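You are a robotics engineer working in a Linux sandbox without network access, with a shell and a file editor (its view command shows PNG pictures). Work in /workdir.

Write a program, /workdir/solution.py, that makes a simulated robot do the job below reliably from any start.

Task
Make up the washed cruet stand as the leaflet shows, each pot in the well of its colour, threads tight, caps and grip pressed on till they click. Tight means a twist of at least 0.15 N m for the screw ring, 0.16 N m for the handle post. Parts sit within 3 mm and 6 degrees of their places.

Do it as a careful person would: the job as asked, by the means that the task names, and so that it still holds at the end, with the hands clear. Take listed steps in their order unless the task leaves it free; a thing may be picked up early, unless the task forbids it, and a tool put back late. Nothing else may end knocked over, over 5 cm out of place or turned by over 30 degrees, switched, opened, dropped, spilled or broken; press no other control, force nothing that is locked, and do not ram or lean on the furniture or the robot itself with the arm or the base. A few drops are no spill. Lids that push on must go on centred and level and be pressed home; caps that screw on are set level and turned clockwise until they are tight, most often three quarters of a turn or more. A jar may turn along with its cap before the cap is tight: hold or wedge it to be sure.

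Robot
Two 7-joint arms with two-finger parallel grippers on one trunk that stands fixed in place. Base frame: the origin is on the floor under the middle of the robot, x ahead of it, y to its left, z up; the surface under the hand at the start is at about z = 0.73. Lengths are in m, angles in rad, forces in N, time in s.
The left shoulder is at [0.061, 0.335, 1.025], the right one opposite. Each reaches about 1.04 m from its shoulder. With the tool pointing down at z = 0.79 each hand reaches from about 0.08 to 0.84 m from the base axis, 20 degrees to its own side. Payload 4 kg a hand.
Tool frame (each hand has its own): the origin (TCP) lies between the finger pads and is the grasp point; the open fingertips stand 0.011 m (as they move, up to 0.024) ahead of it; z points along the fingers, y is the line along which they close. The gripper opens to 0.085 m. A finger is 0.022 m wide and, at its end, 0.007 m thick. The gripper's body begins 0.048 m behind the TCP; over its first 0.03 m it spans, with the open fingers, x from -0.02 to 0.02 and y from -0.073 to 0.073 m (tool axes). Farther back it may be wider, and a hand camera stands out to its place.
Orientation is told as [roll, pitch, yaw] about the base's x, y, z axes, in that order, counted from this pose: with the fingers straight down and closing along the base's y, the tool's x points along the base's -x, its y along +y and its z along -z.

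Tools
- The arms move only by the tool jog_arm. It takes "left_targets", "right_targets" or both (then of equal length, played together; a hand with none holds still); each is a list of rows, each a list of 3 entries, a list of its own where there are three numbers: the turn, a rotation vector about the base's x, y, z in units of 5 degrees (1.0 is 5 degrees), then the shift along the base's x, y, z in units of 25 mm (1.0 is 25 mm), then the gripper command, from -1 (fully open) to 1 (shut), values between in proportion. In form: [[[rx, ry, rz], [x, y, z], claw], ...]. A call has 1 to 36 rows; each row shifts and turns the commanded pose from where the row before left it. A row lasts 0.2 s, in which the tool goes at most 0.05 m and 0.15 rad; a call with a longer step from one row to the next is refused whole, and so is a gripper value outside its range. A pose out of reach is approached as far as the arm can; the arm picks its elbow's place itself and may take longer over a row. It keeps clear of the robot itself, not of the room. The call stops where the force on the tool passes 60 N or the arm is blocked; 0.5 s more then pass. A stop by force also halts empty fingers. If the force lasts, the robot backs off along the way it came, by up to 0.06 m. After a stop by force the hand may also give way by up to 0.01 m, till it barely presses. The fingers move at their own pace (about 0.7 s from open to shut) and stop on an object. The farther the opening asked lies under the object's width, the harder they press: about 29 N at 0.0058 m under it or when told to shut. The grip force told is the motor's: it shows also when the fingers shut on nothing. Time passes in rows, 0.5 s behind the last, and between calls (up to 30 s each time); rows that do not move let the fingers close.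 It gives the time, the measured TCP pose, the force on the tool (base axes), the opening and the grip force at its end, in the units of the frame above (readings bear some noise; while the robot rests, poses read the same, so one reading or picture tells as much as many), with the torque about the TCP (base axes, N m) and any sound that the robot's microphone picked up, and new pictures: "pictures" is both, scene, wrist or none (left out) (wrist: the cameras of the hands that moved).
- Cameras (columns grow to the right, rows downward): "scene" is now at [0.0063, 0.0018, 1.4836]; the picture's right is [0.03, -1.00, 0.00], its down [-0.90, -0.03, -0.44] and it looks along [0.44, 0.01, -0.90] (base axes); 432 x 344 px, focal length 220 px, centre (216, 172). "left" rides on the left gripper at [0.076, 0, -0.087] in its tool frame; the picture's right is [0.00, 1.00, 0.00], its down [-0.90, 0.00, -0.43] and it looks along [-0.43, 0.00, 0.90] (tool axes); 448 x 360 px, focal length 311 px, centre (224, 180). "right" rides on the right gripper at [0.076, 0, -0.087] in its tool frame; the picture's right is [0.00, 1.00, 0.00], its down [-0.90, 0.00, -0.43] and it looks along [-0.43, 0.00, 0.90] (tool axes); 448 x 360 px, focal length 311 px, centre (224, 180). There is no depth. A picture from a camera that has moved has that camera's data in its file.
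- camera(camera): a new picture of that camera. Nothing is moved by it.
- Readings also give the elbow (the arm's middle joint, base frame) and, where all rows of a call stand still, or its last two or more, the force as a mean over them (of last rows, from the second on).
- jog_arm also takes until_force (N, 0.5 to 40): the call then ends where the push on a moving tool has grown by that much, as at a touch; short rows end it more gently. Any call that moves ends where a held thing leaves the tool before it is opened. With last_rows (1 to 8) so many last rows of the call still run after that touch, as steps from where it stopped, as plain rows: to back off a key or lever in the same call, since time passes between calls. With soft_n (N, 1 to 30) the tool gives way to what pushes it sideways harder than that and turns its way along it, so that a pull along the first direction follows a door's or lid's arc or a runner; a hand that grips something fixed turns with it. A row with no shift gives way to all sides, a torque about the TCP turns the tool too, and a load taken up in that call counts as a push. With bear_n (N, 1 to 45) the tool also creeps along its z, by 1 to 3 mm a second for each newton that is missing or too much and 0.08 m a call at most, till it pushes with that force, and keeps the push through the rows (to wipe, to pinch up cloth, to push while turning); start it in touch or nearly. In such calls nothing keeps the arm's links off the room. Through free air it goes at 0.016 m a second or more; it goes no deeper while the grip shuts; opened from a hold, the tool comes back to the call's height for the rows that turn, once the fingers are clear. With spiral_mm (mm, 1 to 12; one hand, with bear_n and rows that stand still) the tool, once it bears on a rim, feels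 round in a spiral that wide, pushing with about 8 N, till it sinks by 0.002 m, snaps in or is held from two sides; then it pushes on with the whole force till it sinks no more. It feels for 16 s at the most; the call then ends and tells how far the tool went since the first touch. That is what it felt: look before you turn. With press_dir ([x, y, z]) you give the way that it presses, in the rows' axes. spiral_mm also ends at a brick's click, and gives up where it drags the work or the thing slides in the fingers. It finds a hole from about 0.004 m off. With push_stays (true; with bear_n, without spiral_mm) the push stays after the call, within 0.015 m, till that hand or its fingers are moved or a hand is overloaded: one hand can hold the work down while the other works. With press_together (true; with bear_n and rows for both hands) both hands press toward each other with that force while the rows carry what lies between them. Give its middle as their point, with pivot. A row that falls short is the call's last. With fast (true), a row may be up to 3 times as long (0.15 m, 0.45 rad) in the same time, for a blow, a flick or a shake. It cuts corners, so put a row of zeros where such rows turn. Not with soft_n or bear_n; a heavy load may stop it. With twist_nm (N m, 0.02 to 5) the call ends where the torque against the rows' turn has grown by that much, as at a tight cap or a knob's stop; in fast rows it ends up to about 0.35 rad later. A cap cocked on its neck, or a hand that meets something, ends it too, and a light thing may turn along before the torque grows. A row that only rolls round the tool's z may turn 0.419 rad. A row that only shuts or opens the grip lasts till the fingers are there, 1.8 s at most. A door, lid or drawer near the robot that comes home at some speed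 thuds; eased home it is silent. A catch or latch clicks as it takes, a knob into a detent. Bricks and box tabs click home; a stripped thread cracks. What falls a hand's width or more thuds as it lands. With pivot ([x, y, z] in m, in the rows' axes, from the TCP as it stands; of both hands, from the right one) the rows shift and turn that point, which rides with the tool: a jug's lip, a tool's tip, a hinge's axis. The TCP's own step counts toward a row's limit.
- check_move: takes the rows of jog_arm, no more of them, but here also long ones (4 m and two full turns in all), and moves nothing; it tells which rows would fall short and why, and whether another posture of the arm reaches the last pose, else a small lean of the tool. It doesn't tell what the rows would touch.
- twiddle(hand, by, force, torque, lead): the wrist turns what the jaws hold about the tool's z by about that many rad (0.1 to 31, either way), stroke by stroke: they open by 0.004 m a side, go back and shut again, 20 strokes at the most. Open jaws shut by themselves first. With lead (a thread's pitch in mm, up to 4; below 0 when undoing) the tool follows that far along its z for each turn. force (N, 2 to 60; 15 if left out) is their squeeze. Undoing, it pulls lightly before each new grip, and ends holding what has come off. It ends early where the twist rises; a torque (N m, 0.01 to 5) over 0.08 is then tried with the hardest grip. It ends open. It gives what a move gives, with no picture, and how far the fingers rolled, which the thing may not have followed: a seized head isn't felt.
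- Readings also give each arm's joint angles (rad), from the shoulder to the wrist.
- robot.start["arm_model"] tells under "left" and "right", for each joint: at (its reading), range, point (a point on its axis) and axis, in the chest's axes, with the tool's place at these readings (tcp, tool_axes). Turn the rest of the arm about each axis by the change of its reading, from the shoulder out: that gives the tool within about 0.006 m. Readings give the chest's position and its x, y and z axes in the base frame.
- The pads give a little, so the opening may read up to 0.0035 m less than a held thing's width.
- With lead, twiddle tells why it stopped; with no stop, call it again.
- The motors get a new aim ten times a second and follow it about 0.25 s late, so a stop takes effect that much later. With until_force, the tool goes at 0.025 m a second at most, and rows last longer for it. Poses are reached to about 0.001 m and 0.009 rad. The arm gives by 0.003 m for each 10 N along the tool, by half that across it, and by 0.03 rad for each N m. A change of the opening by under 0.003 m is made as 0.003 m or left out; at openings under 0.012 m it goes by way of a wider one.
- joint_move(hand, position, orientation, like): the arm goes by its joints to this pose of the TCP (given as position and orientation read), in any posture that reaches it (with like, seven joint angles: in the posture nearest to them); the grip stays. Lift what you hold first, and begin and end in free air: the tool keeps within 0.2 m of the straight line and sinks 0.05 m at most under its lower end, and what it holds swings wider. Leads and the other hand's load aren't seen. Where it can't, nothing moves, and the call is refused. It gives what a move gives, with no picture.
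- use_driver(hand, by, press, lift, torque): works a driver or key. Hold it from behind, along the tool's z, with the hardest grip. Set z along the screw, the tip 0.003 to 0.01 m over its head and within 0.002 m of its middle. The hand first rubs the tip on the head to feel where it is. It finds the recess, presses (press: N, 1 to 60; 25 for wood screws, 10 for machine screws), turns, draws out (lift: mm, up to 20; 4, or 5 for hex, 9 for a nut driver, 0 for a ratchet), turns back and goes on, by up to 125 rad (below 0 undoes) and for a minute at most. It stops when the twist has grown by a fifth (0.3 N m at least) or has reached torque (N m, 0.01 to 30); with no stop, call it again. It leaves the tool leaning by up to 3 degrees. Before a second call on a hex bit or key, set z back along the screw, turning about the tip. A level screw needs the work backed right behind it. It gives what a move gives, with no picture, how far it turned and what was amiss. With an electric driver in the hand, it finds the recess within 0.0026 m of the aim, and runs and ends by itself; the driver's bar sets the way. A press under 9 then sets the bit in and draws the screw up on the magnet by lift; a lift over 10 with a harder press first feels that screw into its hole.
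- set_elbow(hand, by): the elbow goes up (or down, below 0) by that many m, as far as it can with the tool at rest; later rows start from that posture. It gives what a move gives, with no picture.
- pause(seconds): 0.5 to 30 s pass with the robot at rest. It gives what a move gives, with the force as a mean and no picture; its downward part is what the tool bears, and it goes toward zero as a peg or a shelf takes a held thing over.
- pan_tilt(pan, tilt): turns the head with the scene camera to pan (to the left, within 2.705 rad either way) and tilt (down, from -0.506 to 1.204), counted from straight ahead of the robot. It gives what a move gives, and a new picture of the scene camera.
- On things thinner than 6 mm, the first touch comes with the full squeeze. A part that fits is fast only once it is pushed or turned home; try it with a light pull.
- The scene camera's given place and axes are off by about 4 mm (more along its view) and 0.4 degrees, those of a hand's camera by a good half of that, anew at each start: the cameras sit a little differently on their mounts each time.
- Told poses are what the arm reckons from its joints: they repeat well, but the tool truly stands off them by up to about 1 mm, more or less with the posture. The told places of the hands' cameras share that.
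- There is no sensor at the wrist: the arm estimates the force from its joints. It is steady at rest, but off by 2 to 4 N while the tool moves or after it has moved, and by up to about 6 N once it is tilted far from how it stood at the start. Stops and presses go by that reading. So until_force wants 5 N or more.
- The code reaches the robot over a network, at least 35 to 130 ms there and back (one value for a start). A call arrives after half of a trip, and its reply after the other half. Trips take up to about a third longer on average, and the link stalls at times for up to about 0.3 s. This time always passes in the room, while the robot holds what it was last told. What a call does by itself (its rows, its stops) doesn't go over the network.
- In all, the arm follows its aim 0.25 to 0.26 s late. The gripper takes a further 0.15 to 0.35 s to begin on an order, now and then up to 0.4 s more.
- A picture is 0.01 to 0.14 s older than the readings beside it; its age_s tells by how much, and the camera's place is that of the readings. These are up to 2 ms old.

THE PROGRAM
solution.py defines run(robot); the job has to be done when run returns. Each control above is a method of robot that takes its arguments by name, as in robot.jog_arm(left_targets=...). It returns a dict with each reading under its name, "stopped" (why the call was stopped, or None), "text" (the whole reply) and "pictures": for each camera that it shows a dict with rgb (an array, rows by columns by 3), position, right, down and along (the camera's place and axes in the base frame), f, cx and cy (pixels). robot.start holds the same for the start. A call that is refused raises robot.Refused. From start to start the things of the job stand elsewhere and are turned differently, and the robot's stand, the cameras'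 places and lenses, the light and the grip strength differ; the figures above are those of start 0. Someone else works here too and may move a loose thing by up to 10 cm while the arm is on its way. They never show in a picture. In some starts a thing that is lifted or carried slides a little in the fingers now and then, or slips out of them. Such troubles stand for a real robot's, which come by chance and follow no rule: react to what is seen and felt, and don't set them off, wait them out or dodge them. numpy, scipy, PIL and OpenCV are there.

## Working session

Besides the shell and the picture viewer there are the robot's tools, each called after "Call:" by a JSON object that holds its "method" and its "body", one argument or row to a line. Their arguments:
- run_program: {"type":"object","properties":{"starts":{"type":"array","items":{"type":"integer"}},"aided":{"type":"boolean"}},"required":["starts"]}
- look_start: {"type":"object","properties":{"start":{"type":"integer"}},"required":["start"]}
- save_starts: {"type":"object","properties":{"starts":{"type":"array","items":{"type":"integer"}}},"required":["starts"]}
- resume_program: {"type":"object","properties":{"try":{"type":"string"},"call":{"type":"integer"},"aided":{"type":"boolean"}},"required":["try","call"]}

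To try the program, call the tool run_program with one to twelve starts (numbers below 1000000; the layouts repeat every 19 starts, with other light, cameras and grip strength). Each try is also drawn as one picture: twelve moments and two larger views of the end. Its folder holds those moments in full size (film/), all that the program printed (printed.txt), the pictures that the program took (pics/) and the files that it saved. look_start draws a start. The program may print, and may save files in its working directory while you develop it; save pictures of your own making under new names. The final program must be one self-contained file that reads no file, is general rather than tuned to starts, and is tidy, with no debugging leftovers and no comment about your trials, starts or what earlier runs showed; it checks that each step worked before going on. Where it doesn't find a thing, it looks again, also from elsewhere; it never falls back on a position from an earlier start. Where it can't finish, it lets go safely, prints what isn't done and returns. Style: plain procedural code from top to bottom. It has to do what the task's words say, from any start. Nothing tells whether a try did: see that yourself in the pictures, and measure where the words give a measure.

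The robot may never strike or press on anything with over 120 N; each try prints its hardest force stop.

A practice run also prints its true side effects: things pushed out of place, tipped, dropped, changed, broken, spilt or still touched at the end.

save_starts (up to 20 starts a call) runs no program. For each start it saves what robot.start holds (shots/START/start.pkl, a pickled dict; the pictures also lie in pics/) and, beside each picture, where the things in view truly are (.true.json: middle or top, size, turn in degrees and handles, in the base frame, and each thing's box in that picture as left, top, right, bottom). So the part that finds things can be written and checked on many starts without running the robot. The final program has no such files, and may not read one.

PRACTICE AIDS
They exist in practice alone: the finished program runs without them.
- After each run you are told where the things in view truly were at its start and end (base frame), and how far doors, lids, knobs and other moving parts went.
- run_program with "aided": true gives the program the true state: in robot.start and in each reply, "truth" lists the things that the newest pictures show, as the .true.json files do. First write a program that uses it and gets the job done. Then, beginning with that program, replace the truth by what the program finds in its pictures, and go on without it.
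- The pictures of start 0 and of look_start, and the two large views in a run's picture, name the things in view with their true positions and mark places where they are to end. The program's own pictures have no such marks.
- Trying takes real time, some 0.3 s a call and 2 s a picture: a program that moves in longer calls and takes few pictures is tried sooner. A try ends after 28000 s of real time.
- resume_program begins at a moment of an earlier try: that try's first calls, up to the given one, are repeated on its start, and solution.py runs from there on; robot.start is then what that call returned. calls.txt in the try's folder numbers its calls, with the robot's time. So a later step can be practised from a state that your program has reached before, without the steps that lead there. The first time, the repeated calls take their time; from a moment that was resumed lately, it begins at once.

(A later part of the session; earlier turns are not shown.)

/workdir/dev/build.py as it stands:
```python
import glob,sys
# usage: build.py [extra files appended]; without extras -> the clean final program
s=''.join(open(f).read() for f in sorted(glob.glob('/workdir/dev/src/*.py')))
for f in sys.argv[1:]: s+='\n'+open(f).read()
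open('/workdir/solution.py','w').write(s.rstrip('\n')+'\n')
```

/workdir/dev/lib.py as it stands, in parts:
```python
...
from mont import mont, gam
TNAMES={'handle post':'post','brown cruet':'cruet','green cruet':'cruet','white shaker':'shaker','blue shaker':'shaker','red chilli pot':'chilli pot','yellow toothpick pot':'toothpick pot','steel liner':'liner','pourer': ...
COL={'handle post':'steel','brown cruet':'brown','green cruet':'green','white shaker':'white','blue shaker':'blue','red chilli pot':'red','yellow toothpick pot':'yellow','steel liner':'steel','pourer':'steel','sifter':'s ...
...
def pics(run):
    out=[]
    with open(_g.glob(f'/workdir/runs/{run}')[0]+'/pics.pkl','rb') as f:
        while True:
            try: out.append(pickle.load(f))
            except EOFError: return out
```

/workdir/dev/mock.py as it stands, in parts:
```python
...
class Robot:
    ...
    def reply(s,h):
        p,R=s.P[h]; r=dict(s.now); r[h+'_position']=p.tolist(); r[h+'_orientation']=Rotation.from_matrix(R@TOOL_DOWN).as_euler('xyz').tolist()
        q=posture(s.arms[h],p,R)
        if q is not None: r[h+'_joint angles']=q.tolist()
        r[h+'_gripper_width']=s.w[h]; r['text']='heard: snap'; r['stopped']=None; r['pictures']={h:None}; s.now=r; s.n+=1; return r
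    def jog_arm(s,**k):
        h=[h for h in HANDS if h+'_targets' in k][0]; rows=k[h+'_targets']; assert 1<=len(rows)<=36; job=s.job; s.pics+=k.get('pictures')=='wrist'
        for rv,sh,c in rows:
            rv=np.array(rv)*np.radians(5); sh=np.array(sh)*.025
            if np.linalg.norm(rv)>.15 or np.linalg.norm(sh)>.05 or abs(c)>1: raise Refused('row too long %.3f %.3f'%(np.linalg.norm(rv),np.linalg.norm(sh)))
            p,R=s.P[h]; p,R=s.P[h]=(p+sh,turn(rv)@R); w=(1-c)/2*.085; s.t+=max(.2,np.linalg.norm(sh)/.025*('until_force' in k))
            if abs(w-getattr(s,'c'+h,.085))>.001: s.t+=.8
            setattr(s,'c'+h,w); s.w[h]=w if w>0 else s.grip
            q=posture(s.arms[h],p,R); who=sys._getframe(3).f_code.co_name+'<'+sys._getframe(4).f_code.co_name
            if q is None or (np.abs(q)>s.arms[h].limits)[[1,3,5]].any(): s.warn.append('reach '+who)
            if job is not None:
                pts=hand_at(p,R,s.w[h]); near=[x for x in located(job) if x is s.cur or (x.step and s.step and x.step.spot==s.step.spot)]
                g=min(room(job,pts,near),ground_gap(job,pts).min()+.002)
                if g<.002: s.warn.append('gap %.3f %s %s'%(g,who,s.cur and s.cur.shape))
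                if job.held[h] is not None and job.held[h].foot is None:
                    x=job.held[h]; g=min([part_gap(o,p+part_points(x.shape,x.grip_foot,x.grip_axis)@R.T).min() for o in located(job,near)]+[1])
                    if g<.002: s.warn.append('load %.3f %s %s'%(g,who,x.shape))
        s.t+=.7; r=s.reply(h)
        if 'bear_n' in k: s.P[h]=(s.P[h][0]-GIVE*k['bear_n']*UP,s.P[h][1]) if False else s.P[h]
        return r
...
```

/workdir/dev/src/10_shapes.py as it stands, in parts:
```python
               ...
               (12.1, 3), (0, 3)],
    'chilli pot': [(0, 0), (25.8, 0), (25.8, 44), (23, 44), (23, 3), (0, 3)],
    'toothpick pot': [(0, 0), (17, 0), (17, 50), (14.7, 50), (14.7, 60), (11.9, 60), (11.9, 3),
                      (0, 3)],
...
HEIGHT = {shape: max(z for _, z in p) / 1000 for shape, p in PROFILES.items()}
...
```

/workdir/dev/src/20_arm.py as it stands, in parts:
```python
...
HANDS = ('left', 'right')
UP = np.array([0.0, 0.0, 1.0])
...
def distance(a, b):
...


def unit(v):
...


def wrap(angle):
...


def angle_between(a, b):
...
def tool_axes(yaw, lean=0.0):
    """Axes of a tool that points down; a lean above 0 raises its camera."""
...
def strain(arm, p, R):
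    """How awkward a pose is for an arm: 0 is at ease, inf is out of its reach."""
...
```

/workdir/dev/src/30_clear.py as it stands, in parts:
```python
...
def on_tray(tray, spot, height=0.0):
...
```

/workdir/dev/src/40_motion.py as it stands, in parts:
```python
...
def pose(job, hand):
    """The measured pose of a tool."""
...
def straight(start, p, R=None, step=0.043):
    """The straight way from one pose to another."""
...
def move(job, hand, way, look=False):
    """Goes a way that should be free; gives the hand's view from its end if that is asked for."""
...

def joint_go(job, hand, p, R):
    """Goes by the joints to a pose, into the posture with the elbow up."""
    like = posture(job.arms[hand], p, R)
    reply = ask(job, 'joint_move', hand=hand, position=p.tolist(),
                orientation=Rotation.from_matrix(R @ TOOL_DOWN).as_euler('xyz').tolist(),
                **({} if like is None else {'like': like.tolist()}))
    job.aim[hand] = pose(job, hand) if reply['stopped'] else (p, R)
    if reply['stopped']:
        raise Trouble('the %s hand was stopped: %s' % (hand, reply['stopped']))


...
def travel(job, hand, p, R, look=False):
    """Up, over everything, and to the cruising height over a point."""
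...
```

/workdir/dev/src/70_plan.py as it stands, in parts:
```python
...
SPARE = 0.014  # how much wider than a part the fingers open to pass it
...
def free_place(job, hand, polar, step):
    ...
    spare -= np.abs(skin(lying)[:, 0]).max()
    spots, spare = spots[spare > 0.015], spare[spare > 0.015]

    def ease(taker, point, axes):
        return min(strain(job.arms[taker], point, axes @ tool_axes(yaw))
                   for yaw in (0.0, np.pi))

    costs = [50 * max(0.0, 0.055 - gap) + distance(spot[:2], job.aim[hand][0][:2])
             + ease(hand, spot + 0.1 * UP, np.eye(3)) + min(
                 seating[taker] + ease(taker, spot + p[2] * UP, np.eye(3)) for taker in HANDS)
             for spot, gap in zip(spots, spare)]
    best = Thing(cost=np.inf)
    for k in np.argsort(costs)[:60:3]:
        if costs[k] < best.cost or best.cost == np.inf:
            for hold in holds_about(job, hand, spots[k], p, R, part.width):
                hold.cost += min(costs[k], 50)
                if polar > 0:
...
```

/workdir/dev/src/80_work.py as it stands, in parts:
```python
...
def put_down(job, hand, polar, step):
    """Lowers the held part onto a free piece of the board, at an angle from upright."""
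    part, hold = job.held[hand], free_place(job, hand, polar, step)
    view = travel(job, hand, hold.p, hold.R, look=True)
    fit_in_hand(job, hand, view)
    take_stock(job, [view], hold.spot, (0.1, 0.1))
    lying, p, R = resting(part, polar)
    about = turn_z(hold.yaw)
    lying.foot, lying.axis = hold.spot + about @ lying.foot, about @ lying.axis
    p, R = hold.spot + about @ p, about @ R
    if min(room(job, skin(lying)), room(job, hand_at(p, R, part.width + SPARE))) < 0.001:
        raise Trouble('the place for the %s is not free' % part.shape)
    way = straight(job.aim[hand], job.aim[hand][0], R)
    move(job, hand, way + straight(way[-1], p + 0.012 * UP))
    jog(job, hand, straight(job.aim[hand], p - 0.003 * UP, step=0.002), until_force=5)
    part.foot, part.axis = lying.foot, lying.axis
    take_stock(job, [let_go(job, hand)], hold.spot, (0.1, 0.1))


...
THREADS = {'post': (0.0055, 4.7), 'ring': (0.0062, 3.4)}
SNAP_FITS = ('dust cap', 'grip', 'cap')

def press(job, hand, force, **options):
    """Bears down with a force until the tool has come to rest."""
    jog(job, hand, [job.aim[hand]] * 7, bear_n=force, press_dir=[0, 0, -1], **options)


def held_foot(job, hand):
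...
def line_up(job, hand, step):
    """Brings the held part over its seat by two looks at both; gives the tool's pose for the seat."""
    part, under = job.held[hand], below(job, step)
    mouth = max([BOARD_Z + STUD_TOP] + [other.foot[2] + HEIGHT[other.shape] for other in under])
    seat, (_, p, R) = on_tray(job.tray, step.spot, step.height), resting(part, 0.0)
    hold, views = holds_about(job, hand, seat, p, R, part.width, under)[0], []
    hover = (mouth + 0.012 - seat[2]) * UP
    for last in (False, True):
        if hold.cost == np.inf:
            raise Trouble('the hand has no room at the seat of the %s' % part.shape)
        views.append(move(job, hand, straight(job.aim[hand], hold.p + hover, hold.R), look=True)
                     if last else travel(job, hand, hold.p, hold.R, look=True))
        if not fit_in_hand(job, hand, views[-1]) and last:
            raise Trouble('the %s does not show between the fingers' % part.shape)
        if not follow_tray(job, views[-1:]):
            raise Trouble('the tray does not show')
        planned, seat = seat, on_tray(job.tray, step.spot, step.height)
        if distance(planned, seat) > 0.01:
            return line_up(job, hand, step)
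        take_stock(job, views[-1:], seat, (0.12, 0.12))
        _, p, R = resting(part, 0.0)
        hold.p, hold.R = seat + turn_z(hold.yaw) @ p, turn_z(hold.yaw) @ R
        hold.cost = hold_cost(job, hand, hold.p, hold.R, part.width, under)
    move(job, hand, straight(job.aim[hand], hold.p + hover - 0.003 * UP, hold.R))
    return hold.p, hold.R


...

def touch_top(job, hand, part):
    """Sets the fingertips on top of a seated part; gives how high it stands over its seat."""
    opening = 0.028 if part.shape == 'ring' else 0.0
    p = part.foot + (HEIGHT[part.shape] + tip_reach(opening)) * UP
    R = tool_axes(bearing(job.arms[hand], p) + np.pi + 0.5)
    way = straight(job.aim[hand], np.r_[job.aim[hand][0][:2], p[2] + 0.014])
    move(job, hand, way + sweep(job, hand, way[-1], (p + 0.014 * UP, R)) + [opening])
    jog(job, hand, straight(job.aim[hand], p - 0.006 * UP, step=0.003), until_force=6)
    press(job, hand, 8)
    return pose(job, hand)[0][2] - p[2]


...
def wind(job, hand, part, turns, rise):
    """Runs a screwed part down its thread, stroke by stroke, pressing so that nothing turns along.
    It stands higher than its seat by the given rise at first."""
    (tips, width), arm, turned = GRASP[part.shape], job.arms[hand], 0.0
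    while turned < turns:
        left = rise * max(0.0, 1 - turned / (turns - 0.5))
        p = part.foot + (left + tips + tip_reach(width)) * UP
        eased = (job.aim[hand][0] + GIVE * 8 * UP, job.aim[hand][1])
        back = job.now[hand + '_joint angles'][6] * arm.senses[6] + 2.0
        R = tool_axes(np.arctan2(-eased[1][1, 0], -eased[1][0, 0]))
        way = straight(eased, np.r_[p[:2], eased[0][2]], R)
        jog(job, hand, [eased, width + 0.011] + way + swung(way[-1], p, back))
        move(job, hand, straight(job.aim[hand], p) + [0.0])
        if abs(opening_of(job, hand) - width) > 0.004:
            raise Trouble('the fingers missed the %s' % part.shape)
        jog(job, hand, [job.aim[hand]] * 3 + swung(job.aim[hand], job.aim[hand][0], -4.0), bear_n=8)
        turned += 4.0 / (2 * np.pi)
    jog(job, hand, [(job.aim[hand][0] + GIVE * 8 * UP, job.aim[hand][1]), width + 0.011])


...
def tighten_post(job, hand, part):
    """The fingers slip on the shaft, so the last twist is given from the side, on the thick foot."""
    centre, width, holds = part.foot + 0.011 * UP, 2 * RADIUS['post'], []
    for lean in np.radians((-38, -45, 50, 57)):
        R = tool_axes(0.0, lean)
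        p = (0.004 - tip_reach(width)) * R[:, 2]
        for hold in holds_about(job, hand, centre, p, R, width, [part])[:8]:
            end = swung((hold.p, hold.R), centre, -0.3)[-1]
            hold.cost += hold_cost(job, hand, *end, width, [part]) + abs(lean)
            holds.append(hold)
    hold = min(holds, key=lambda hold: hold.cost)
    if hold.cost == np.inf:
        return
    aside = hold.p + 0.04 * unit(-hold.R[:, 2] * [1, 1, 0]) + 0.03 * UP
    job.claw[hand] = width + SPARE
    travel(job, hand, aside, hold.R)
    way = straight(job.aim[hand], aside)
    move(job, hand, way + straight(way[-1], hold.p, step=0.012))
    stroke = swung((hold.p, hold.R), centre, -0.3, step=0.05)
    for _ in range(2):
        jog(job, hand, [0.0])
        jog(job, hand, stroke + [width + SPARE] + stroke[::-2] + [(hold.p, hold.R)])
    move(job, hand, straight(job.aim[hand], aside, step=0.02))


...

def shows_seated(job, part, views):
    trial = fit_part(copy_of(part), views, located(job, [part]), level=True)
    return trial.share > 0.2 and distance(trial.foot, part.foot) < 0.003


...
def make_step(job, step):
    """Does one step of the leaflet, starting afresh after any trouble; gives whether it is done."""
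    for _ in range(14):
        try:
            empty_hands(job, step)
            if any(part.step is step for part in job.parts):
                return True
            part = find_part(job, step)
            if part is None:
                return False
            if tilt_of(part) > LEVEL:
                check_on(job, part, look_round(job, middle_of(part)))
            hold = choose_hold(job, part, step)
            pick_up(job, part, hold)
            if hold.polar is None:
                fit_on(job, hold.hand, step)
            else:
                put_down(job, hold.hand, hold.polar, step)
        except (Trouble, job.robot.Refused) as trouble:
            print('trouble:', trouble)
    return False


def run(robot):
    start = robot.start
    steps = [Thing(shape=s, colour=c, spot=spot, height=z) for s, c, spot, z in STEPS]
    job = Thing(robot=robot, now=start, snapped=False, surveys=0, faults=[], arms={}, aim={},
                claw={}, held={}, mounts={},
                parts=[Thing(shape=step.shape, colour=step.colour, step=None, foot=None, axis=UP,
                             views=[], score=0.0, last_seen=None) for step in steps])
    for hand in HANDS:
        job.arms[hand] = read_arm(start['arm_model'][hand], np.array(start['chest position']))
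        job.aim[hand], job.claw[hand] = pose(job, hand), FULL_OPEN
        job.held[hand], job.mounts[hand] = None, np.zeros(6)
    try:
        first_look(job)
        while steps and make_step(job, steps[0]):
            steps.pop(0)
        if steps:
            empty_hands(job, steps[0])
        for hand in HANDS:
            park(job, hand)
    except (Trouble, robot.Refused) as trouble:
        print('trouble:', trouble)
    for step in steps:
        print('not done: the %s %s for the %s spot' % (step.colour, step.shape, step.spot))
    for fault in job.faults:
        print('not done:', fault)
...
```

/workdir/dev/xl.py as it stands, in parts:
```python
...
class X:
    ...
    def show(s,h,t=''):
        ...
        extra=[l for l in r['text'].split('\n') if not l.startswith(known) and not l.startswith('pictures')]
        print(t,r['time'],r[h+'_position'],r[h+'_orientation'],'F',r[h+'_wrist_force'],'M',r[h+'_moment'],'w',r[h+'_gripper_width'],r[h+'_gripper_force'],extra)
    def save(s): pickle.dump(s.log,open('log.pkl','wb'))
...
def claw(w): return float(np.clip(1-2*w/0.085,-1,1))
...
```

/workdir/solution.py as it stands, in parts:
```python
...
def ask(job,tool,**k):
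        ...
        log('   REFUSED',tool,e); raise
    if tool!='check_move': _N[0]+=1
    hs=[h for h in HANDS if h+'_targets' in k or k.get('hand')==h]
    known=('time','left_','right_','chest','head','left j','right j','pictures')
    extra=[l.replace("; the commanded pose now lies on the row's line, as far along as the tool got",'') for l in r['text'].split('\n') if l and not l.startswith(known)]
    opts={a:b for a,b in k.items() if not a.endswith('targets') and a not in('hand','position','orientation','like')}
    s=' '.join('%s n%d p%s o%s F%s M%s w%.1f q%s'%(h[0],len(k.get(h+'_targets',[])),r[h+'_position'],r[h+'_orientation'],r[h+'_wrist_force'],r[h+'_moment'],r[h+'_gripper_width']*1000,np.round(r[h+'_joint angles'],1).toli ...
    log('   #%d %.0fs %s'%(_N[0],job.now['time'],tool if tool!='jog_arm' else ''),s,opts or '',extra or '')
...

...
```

```bash
cd /workdir && python3 - <<'EOF'
import re
def sub(f,a,b,n=1):
    s=open(f).read(); assert s.count(a)>=1,(f,a); open(f,'w').write(s.replace(a,b) if n==0 else s.replace(a,b,n))
sub('dev/src/70_plan.py','''        return min(strain(job.arms[taker], point, axes @ tool_axes(yaw))
                   for yaw in (0.0, np.pi))''','''        return min(max(strain(job.arms[taker], point + rise * UP, axes @ tool_axes(yaw))
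                       for rise in (0.0, 0.055)) for yaw in (0.0, np.pi))''')
sub('dev/src/70_plan.py',"ease(hand, spot + 0.1 * UP, np.eye(3))","ease(hand, spot + 0.05 * UP, np.eye(3))")
sub('dev/src/80_work.py','''    aside = hold.p + 0.04 * unit(-hold.R[:, 2] * [1, 1, 0]) + 0.03 * UP
    job.claw[hand] = width + SPARE
    travel(job, hand, aside, hold.R)
    way = straight(job.aim[hand], aside)
    move(job, hand, way + straight(way[-1], hold.p, step=0.012))
''','''    job.claw[hand] = width + SPARE
    travel(job, hand, hold.p, hold.R)
    way = straight(job.aim[hand], hold.p + 0.03 * UP)
    move(job, hand, way + straight(way[-1], hold.p, step=0.01))
''')
sub('dev/src/80_work.py','''    move(job, hand, straight(job.aim[hand], aside, step=0.02))
''','''    move(job, hand, straight(job.aim[hand], hold.p + 0.05 * UP, step=0.02))
''')
EOF
cat > dev/dbg.py <<'EOF'
# ---- development logging (not part of the final program)
import sys as _sys, pickle as _pickle, time as _time, json as _json, builtins as _bi, traceback as _tb
_LOG=open('out.txt','w',buffering=1); _N=[0]; _TRUTH=[[]]; _JOB=[None]
_TN={'handle post':'post','brown cruet':'cruet','green cruet':'cruet','white shaker':'shaker','blue shaker':'shaker','red chilli pot':'chilli pot','yellow toothpick pot':'toothpick pot','steel liner':'liner','pourer':'pourer','sifter':'sifter','screw ring':'ring','dust cap':'dust cap','wooden grip':'grip','red lid':'lid','yellow cap':'cap'}
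def log(*a): _bi.print(*a,file=_LOG)
def print(*a): log('!!',*a); _bi.print(*a)
def _mm(v): return '[%s]'%' '.join('%.1f'%(1000*x) for x in v)
def _true(shape,mid):
    T=[t for t in _TRUTH[0] if _TN.get(t['name'])==shape]
    return min(T,key=lambda t:distance(np.array(t['centre']),mid)) if T else None
def _err(shape,foot,axis):
    mid=foot+axis*HEIGHT[shape]/2; t=_true(shape,mid)
    return 'tilt %.1f'%np.degrees(angle_between(axis,UP))+('' if t is None else '/%.1f est-true %s yaw %s'%(t['tilt'],_mm(mid-t['centre']),t.get('yaw')))
def _terr(tray):
    T=[t for t in _TRUTH[0] if 'tray' in t['name']]
    return '%s %.2f'%(_mm(tray.foot[:2]),np.degrees(tray.yaw))+(' est-true %s %.2f'%(_mm(tray.foot[:2]-T[0]['centre'][:2]),np.degrees(wrap(tray.yaw-np.radians(T[0]['yaw'])))) if T else '')
_ask=ask
def ask(job,tool,**k):
    _JOB[0]=job
    try: r=_ask(job,tool,**k)
    except job.robot.Refused as e:
        log('   REFUSED',tool,e); raise
    if tool!='check_move': _N[0]+=1
    if r.get('truth') and r.get('pictures'): _TRUTH[0]=r['truth']
    hs=[h for h in HANDS if h+'_targets' in k or k.get('hand')==h]
    known=('time','left_','right_','chest','head','left j','right j','pictures')
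    extra=[l.replace("; the commanded pose now lies on the row's line, as far along as the tool got",'') for l in r['text'].split('\n') if l and not l.startswith(known)]
    opts={a:b for a,b in k.items() if not a.endswith('targets') and a not in('hand','position','orientation','like','press_dir') and b!='none'}
    s=' '.join('%s n%d p%s o%s F%s M%s w%.1f q%s'%(h[0],len(k.get(h+'_targets',[])),r[h+'_position'],r[h+'_orientation'],r[h+'_wrist_force'],r[h+'_moment'],r[h+'_gripper_width']*1000,np.round(r[h+'_joint angles'],1).tolist()) for h in hs).replace(', ',' ')
    who=[f.name for f in _tb.extract_stack()[::-1] if f.name not in('ask','jog','move','_w','travel','press','joint_go','<listcomp>')][0]
    log('   #%d %.0fs %s %s'%(_N[0],job.now['time'],who,tool if tool!='jog_arm' else ''),s,opts or '',extra or '')
    for c,p in (r.get('pictures') or {}).items():
        st=dict(parts=[{a:b for a,b in vars(x).items() if a!='views'}|{'step':x.step and vars(x.step),'held':[h for h in HANDS if job.held[h] is x]} for x in job.parts],mounts=job.mounts,**{a:vars(getattr(job,a)) for a in('tray','board','leaflet') if hasattr(job,a)})
        with open('pics.pkl','ab') as f: _pickle.dump(dict(n=_N[0],cam=c,who=who,pic=p,truth=r.get('truth'),state=st,r={a:b for a,b in job.now.items() if a not in('pictures','truth','text')}),f)
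    return r
def _after(name,say):
    f=globals()[name]
    def _w(*a,**k):
        t0=_time.process_time(); r=f(*a,**k)
        try: s=say(r,*a,**k)
        except Exception as e: s='LOGFAIL %r'%e
        if s: log(' %s:'%name,s,'(%.1fs)'%(_time.process_time()-t0) if _time.process_time()-t0>3 else '')
        return r
    globals()[name]=_w
def _pp(p): return '%s %s %s'%(p.colour,p.shape,'lost' if p.foot is None else '%s sh %.2f sc %.1f %s'%(_mm(p.foot),getattr(p,'share',0),p.score,_err(p.shape,p.foot,p.axis)))
_SH={}
_fs=fit_slab
def fit_slab(*a,**k):
    r=_fs(*a,**k); _SH['slab']=_SH.get('slab',[])+[round(float(r),2)]; return r
_al=align
def align(*a,**k):
    r=_al(*a,**k); _SH['al']=(_SH.get('al',[])+[round(float(r[1]),2)])[-10:]; return r
def _held(job,hand):
    x=job.held[hand]; p,R=pose(job,hand)
    return '%s grip %s ax %.1f %s'%(x.shape,_mm(x.grip_foot),np.degrees(np.arctan2(-x.grip_axis[0],-x.grip_axis[2])),_err(x.shape,p+R@x.grip_foot,R@x.grip_axis))
_after('first_look',lambda r,job:'tray '+_terr(job.tray)+' shares %s\n   '%_SH.pop('slab')+'\n   '.join(_pp(p) for p in job.parts))
_after('settle',lambda r,job,part:_pp(part))
_after('fit_in_hand',lambda r,job,hand,view:'%s %s %s'%(r,_SH['al'][1::2],_held(job,hand)))
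_after('follow_tray',lambda r,job,views:'%s %s %s'%(r,_SH.pop('slab'),_terr(job.tray)))
_after('choose_hold',lambda r,job,part,step:'%s %s cost %.1f polar %s tool %.0f'%(_pp(part),r.hand,r.cost,r.polar,np.degrees(np.arccos(min(1,-r.R[2,2])))))
_after('insert',lambda r,job,hand,step:'foot over seat %s'%_mm(held_foot(job,hand)-on_tray(job.tray,step.spot,step.height)))
_after('touch_top',lambda r,job,hand,part:'%s %.1f'%(part.shape,1000*r))
_after('shows_seated',lambda r,job,part,views:'%s %s %s'%(r,_SH['al'][-1],_err(part.shape,part.foot,part.axis)))
_ts=take_stock
def take_stock(job,views,centre,half):
    old={p:p.foot for p in job.parts}; t0=_time.process_time(); r=_ts(job,views,centre,half)
    ch=[p for p in job.parts if old[p] is not None and p.foot is not None and distance(old[p],p.foot)>1e-9 or (old[p] is None)!=(p.foot is None)]
    if (r or ch) and len(ch)<10: log(' take_stock: gone',[p.shape for p in r],'changed',['%s by %s'%(_pp(p),old[p] is not None and _mm(p.foot-old[p])) for p in ch],'%.1fs'%(_time.process_time()-t0))
    return r
_ms=make_step
def make_step(job,step):
    log('STEP',step.colour,step.shape,step.spot); return _ms(job,step)
EOF
python3 dev/mock.py 14 16 | cut -c1-500 && python3 dev/build.py dev/dbg.py && python3 -c "import solution" && rm -f out.txt
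```

```text
14: 454 calls 142 pics 11 jm 1230s cpu 10s | l cruet 0->0 tool 0 cost 0.1; l cruet 91->0 tool 34 cost 3.7; l pourer 0->0 tool 0 cost 0.3; l pourer 122->62 tool 32 cost 7.9; r pourer 62->0 tool 32 cost 1.5; l lid 0->0 tool 0 cost 0.6; r cap 19->0 tool 19 cost 1.0; the cruet stand is made up
    {}
16: 396 calls 127 pics 2 jm 1096s cpu 8s | l post 0->0 tool 10 cost 0.2; r toothpick pot 0->0 tool 10 cost 0.2; r sifter 0->0 tool 0 cost 0.4; r ring 23->0 tool 3 cost 0.8; the cruet stand is made up
    {}
```

Call:
{"method": "run_program", "body": {
  "starts": [8,2,10,7],
  "aided": true
}}

```text
start 8: the program ran to its end; ended at 1079 s after 386 calls; force stops 0; side effects: none; picture: runs/019_start8/film.png
truly, at the start (base frame, m): cruet tray middle [0.42, -0.01, 0.755], turned -90.0 degrees; brown cruet middle [0.315, 0.272, 0.783], turned 72.0 degrees; pourer middle [0.522, 0.399, 0.754], turned -87.0 degrees; green cruet middle [0.559, 0.313, 0.783], turned 70.0 degrees; pourer middle [0.57, 0.413, 0.754], turned 76.0 degrees; white shaker middle [0.57, -0.344, 0.771], turned 82.0 degrees; sifter middle [0.55, -0.097, 0.745], turned -11.0 degrees; blue shaker middle [0.555, -0.469, 0.771], turned -163.0 degrees; sifter middle [0.324, -0.302, 0.745], turned -122.0 degrees; red chilli pot middle [0.446, 0.365, 0.76], turned -1.0 degrees; steel liner middle [0.407, 0.252, 0.764], turned 81.0 degrees; red lid middle [0.337, 0.187, 0.752], turned -112.0 degrees; yellow toothpick pot middle [0.368, -0.466, 0.768], turned -106.0 degrees; dust cap middle [0.392, 0.449, 0.757], turned -107.0 degrees; dust cap middle [0.353, 0.395, 0.757], turned 98.0 degrees; screw ring middle [0.55, -0.277, 0.748], turned -87.0 degrees
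truly, at the end (base frame, m): cruet tray middle [0.421, -0.009, 0.755], turned -90.0 degrees; brown cruet middle [0.462, 0.075, 0.801], turned 73.0 degrees; green cruet middle [0.462, -0.095, 0.801], turned 70.0 degrees; white shaker middle [0.382, 0.1, 0.789], turned 144.0 degrees; sifter middle [0.383, 0.029, 0.822], turned 48.0 degrees; blue shaker middle [0.383, 0.029, 0.789], turned -103.0 degrees; red chilli pot middle [0.382, -0.113, 0.778], turned -1.0 degrees; steel liner middle [0.382, -0.113, 0.787], turned 81.0 degrees; red lid middle [0.382, -0.113, 0.82], turned -111.0 degrees; yellow toothpick pot middle [0.382, -0.039, 0.786], turned -13.0 degrees; dust cap middle [0.462, 0.075, 0.855], turned -106.0 degrees; dust cap middle [0.462, -0.095, 0.855], turned 99.0 degrees; screw ring middle [0.382, 0.1, 0.823], turned 12.0 degrees; screw ring middle [0.383, 0.029, 0.823], turned -129.0 degrees; yellow cap middle [0.382, -0.039, 0.814], turned -14.0 degrees; handle post middle [0.461, -0.01, 0.83], turned -90.0 degrees
the cruet stand is made up

start 2: the program ran to its end; ended at 1173 s after 415 calls; force stops 0; side effects: none; picture: runs/019_start2/film.png
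truly, at the start (base frame, m): cruet tray middle [0.479, -0.069, 0.755], turned -95.0 degrees; brown cruet middle [0.578, 0.203, 0.783], turned -14.0 degrees; pourer middle [0.569, 0.134, 0.754], turned 143.0 degrees; green cruet middle [0.47, 0.397, 0.783], turned -85.0 degrees; pourer middle [0.482, 0.34, 0.754], turned -78.0 degrees; white shaker middle [0.5, -0.444, 0.771], turned -113.0 degrees; sifter middle [0.386, -0.516, 0.745], turned -34.0 degrees; blue shaker middle [0.602, -0.467, 0.771], turned -19.0 degrees; sifter middle [0.622, -0.287, 0.745], turned -4.0 degrees; red chilli pot middle [0.569, 0.356, 0.76], turned -84.0 degrees; steel liner middle [0.317, 0.388, 0.764], turned 74.0 degrees; red lid middle [0.351, 0.289, 0.752], turned 143.0 degrees; yellow toothpick pot middle [0.612, -0.112, 0.768], turned 36.0 degrees; dust cap middle [0.519, 0.132, 0.757], turned -174.0 degrees; dust cap middle [0.293, 0.138, 0.757], turned 105.0 degrees; screw ring middle [0.327, -0.123, 0.748], turned -131.0 degrees
truly, at the end (base frame, m): cruet tray middle [0.479, -0.069, 0.755], turned -95.0 degrees; brown cruet middle [0.527, 0.012, 0.801], turned -14.0 degrees; green cruet middle [0.511, -0.157, 0.801], turned -97.0 degrees; white shaker middle [0.449, 0.043, 0.789], turned -41.0 degrees; blue shaker middle [0.443, -0.027, 0.789], turned 19.0 degrees; sifter middle [0.443, -0.026, 0.822], turned 76.0 degrees; red chilli pot middle [0.431, -0.169, 0.778], turned -67.0 degrees; steel liner middle [0.432, -0.168, 0.787], turned 74.0 degrees; red lid middle [0.431, -0.169, 0.82], turned 143.0 degrees; yellow toothpick pot middle [0.437, -0.096, 0.786], turned 52.0 degrees; dust cap middle [0.511, -0.157, 0.855], turned -174.0 degrees; dust cap middle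 [0.527, 0.012, 0.855], turned 104.0 degrees; screw ring middle [0.443, -0.027, 0.823], turned -89.0 degrees; screw ring middle [0.449, 0.043, 0.823], turned 90.0 degrees; yellow cap middle [0.437, -0.096, 0.814], turned 169.0 degrees; handle post middle [0.519, -0.072, 0.83], turned -96.0 degrees
trouble: the left hand was stopped: stopped in row 6 (left hand): the held thing left the tool; the commanded pose is now the measured one
trouble: the shaker needs another hold
trouble: the shaker needs another hold
trouble: the left hand was stopped: stopped in row 5 (left hand): the held thing left the tool; the commanded pose is now the measured one
the cruet stand is made up

start 10: the program ran to its end; ended at 1069 s after 385 calls; force stops 0; side effects: none; picture: runs/019_start10/film.png
truly, at the start (base frame, m): cruet tray middle [0.52, -0.01, 0.755], turned -90.0 degrees; brown cruet middle [0.435, 0.193, 0.783], turned -144.0 degrees; pourer middle [0.671, 0.372, 0.754], turned 96.0 degrees; green cruet middle [0.637, 0.233, 0.783], turned -87.0 degrees; pourer middle [0.483, 0.311, 0.754], turned -70.0 degrees; white shaker middle [0.439, -0.201, 0.771], turned -84.0 degrees; sifter middle [0.372, -0.081, 0.745], turned -140.0 degrees; blue shaker middle [0.343, -0.15, 0.771], turned -26.0 degrees; sifter middle [0.526, -0.419, 0.745], turned -50.0 degrees; red chilli pot middle [0.563, 0.393, 0.76], turned 141.0 degrees; steel liner middle [0.379, 0.119, 0.764], turned 78.0 degrees; red lid middle [0.438, 0.398, 0.752], turned -70.0 degrees; yellow toothpick pot middle [0.469, -0.459, 0.768], turned -112.0 degrees; dust cap middle [0.365, 0.239, 0.757], turned 88.0 degrees; dust cap middle [0.535, 0.212, 0.757], turned 77.0 degrees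; screw ring middle [0.385, -0.421, 0.748], turned -81.0 degrees
truly, at the end (base frame, m): cruet tray middle [0.521, -0.01, 0.755], turned -90.0 degrees; brown cruet middle [0.562, 0.075, 0.801], turned -144.0 degrees; green cruet middle [0.561, -0.095, 0.801], turned -87.0 degrees; white shaker middle [0.482, 0.099, 0.789], turned -19.0 degrees; blue shaker middle [0.481, 0.03, 0.789], turned 9.0 degrees; red chilli pot middle [0.481, -0.113, 0.778], turned 171.0 degrees; steel liner middle [0.481, -0.114, 0.787], turned 77.0 degrees; red lid middle [0.481, -0.114, 0.82], turned -120.0 degrees; yellow toothpick pot middle [0.481, -0.04, 0.786], turned -102.0 degrees; dust cap middle [0.562, 0.075, 0.855], turned 88.0 degrees; dust cap middle [0.561, -0.095, 0.855], turned 47.0 degrees; screw ring middle [0.482, 0.099, 0.823], turned -29.0 degrees; screw ring middle [0.481, 0.03, 0.823], turned 75.0 degrees; yellow cap middle [0.481, -0.04, 0.814], turned 148.0 degrees; handle post middle [0.561, -0.01, 0.83], turned -90.0 degrees; wooden grip middle [0.561, -0.01, 0.91], turned 167.0 degrees
trouble: the fingers missed the ring
trouble: the ring needs another hold
the cruet stand is made up

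start 7: the program crashed; ended at 332 s after 94 calls; force stops 0; side effects: none; picture: runs/019_start7/film.png
truly, at the start (base frame, m): cruet tray middle [0.42, 0.09, 0.755], turned -90.0 degrees; brown cruet middle [0.291, 0.088, 0.783], turned 159.0 degrees; pourer middle [0.511, 0.32, 0.754], turned 77.0 degrees; green cruet middle [0.51, 0.39, 0.783], turned -90.0 degrees; pourer middle [0.306, 0.441, 0.754], turned -34.0 degrees; white shaker middle [0.275, -0.133, 0.771], turned -109.0 degrees; sifter middle [0.41, -0.24, 0.745], turned 145.0 degrees; blue shaker middle [0.245, -0.201, 0.771], turned 111.0 degrees; sifter middle [0.346, -0.162, 0.745], turned 167.0 degrees; red chilli pot middle [0.464, 0.481, 0.76], turned 116.0 degrees; steel liner middle [0.381, 0.507, 0.764], turned -13.0 degrees; red lid middle [0.289, 0.315, 0.752], turned 1.0 degrees; yellow toothpick pot middle [0.547, -0.292, 0.768], turned 178.0 degrees; dust cap middle [0.269, 0.202, 0.757], turned -133.0 degrees; dust cap middle [0.232, 0.524, 0.757], turned -92.0 degrees; screw ring middle [0.261, -0.03, 0.748], turned -139.0 degrees
truly, at the end (base frame, m): cruet tray middle [0.42, 0.09, 0.755], turned -91.0 degrees; brown cruet middle [0.291, 0.088, 0.783], turned 159.0 degrees; pourer middle [0.511, 0.32, 0.754], turned 77.0 degrees; green cruet middle [0.51, 0.39, 0.783], turned -90.0 degrees; pourer middle [0.306, 0.441, 0.754], turned -34.0 degrees; white shaker middle [0.275, -0.133, 0.771], turned -109.0 degrees; sifter middle [0.41, -0.24, 0.745], turned 145.0 degrees; blue shaker middle [0.245, -0.201, 0.771], turned 111.0 degrees; sifter middle [0.346, -0.162, 0.745], turned 167.0 degrees; red chilli pot middle [0.464, 0.481, 0.76], turned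 116.0 degrees; steel liner middle [0.381, 0.507, 0.764], turned -13.0 degrees; red lid middle [0.289, 0.315, 0.752], turned 1.0 degrees; yellow toothpick pot middle [0.547, -0.292, 0.768], turned 178.0 degrees; dust cap middle [0.269, 0.202, 0.757], turned -133.0 degrees; dust cap middle [0.232, 0.524, 0.757], turned -93.0 degrees; screw ring middle [0.261, -0.03, 0.748], turned -139.0 degrees
Traceback (most recent call last):
  File "solution.py", line 1709, in run
    while steps and make_step(job, steps[0]):
                    ~~~~~~~~~^^^^^^^^^^^^^^^
  File "solution.py", line 1795, in make_step
    log('STEP',step.colour,step.shape,step.spot); return _ms(job,step)
                                                         ~~~^^^^^^^^^^
  File "solution.py", line 1680, in make_step
    part = find_part(job, step)
  File "solution.py", line 1184, in find_part
    follow_tray(job, views)
    ~~~~~~~~~~~^^^^^^^^^^^^
  File "solution.py", line 1762, in _w
    t0=_time.process_time(); r=f(*a,**k)
                               ~^^^^^^^^
  File "solution.py", line 1206, in follow_tray
    share = fit_slab(tray, views, stand_edges)
  File "solution.py", line 1772, in fit_slab
    r=_fs(*a,**k); _SH['slab']=_SH.get('slab',[])+[round(float(r),2)]; return r
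  File "solution.py", line 764, in fit_slab
    sights = [(view, unhidden(edges_of(slab, view), view, things)) for view in views]
                     ~~~~~~~~^^^^^^^^^^^^^^^^^^^^^^^^^^^^^^^^^^^^
  File "solution.py", line 621, in unhidden
    shows = sample(view.free, project(view, points)) > 0.9
            ~~~~~~^^^^^^^^^^^^^^^^^^^^^^^^^^^^^^^^^^
  File "solution.py", line 548, in sample
    grid = np.asarray(pixels, np.float32).reshape(len(pixels), -1, 2)
ValueError: cannot reshape array of size 0 into shape (0,newaxis,2)
```

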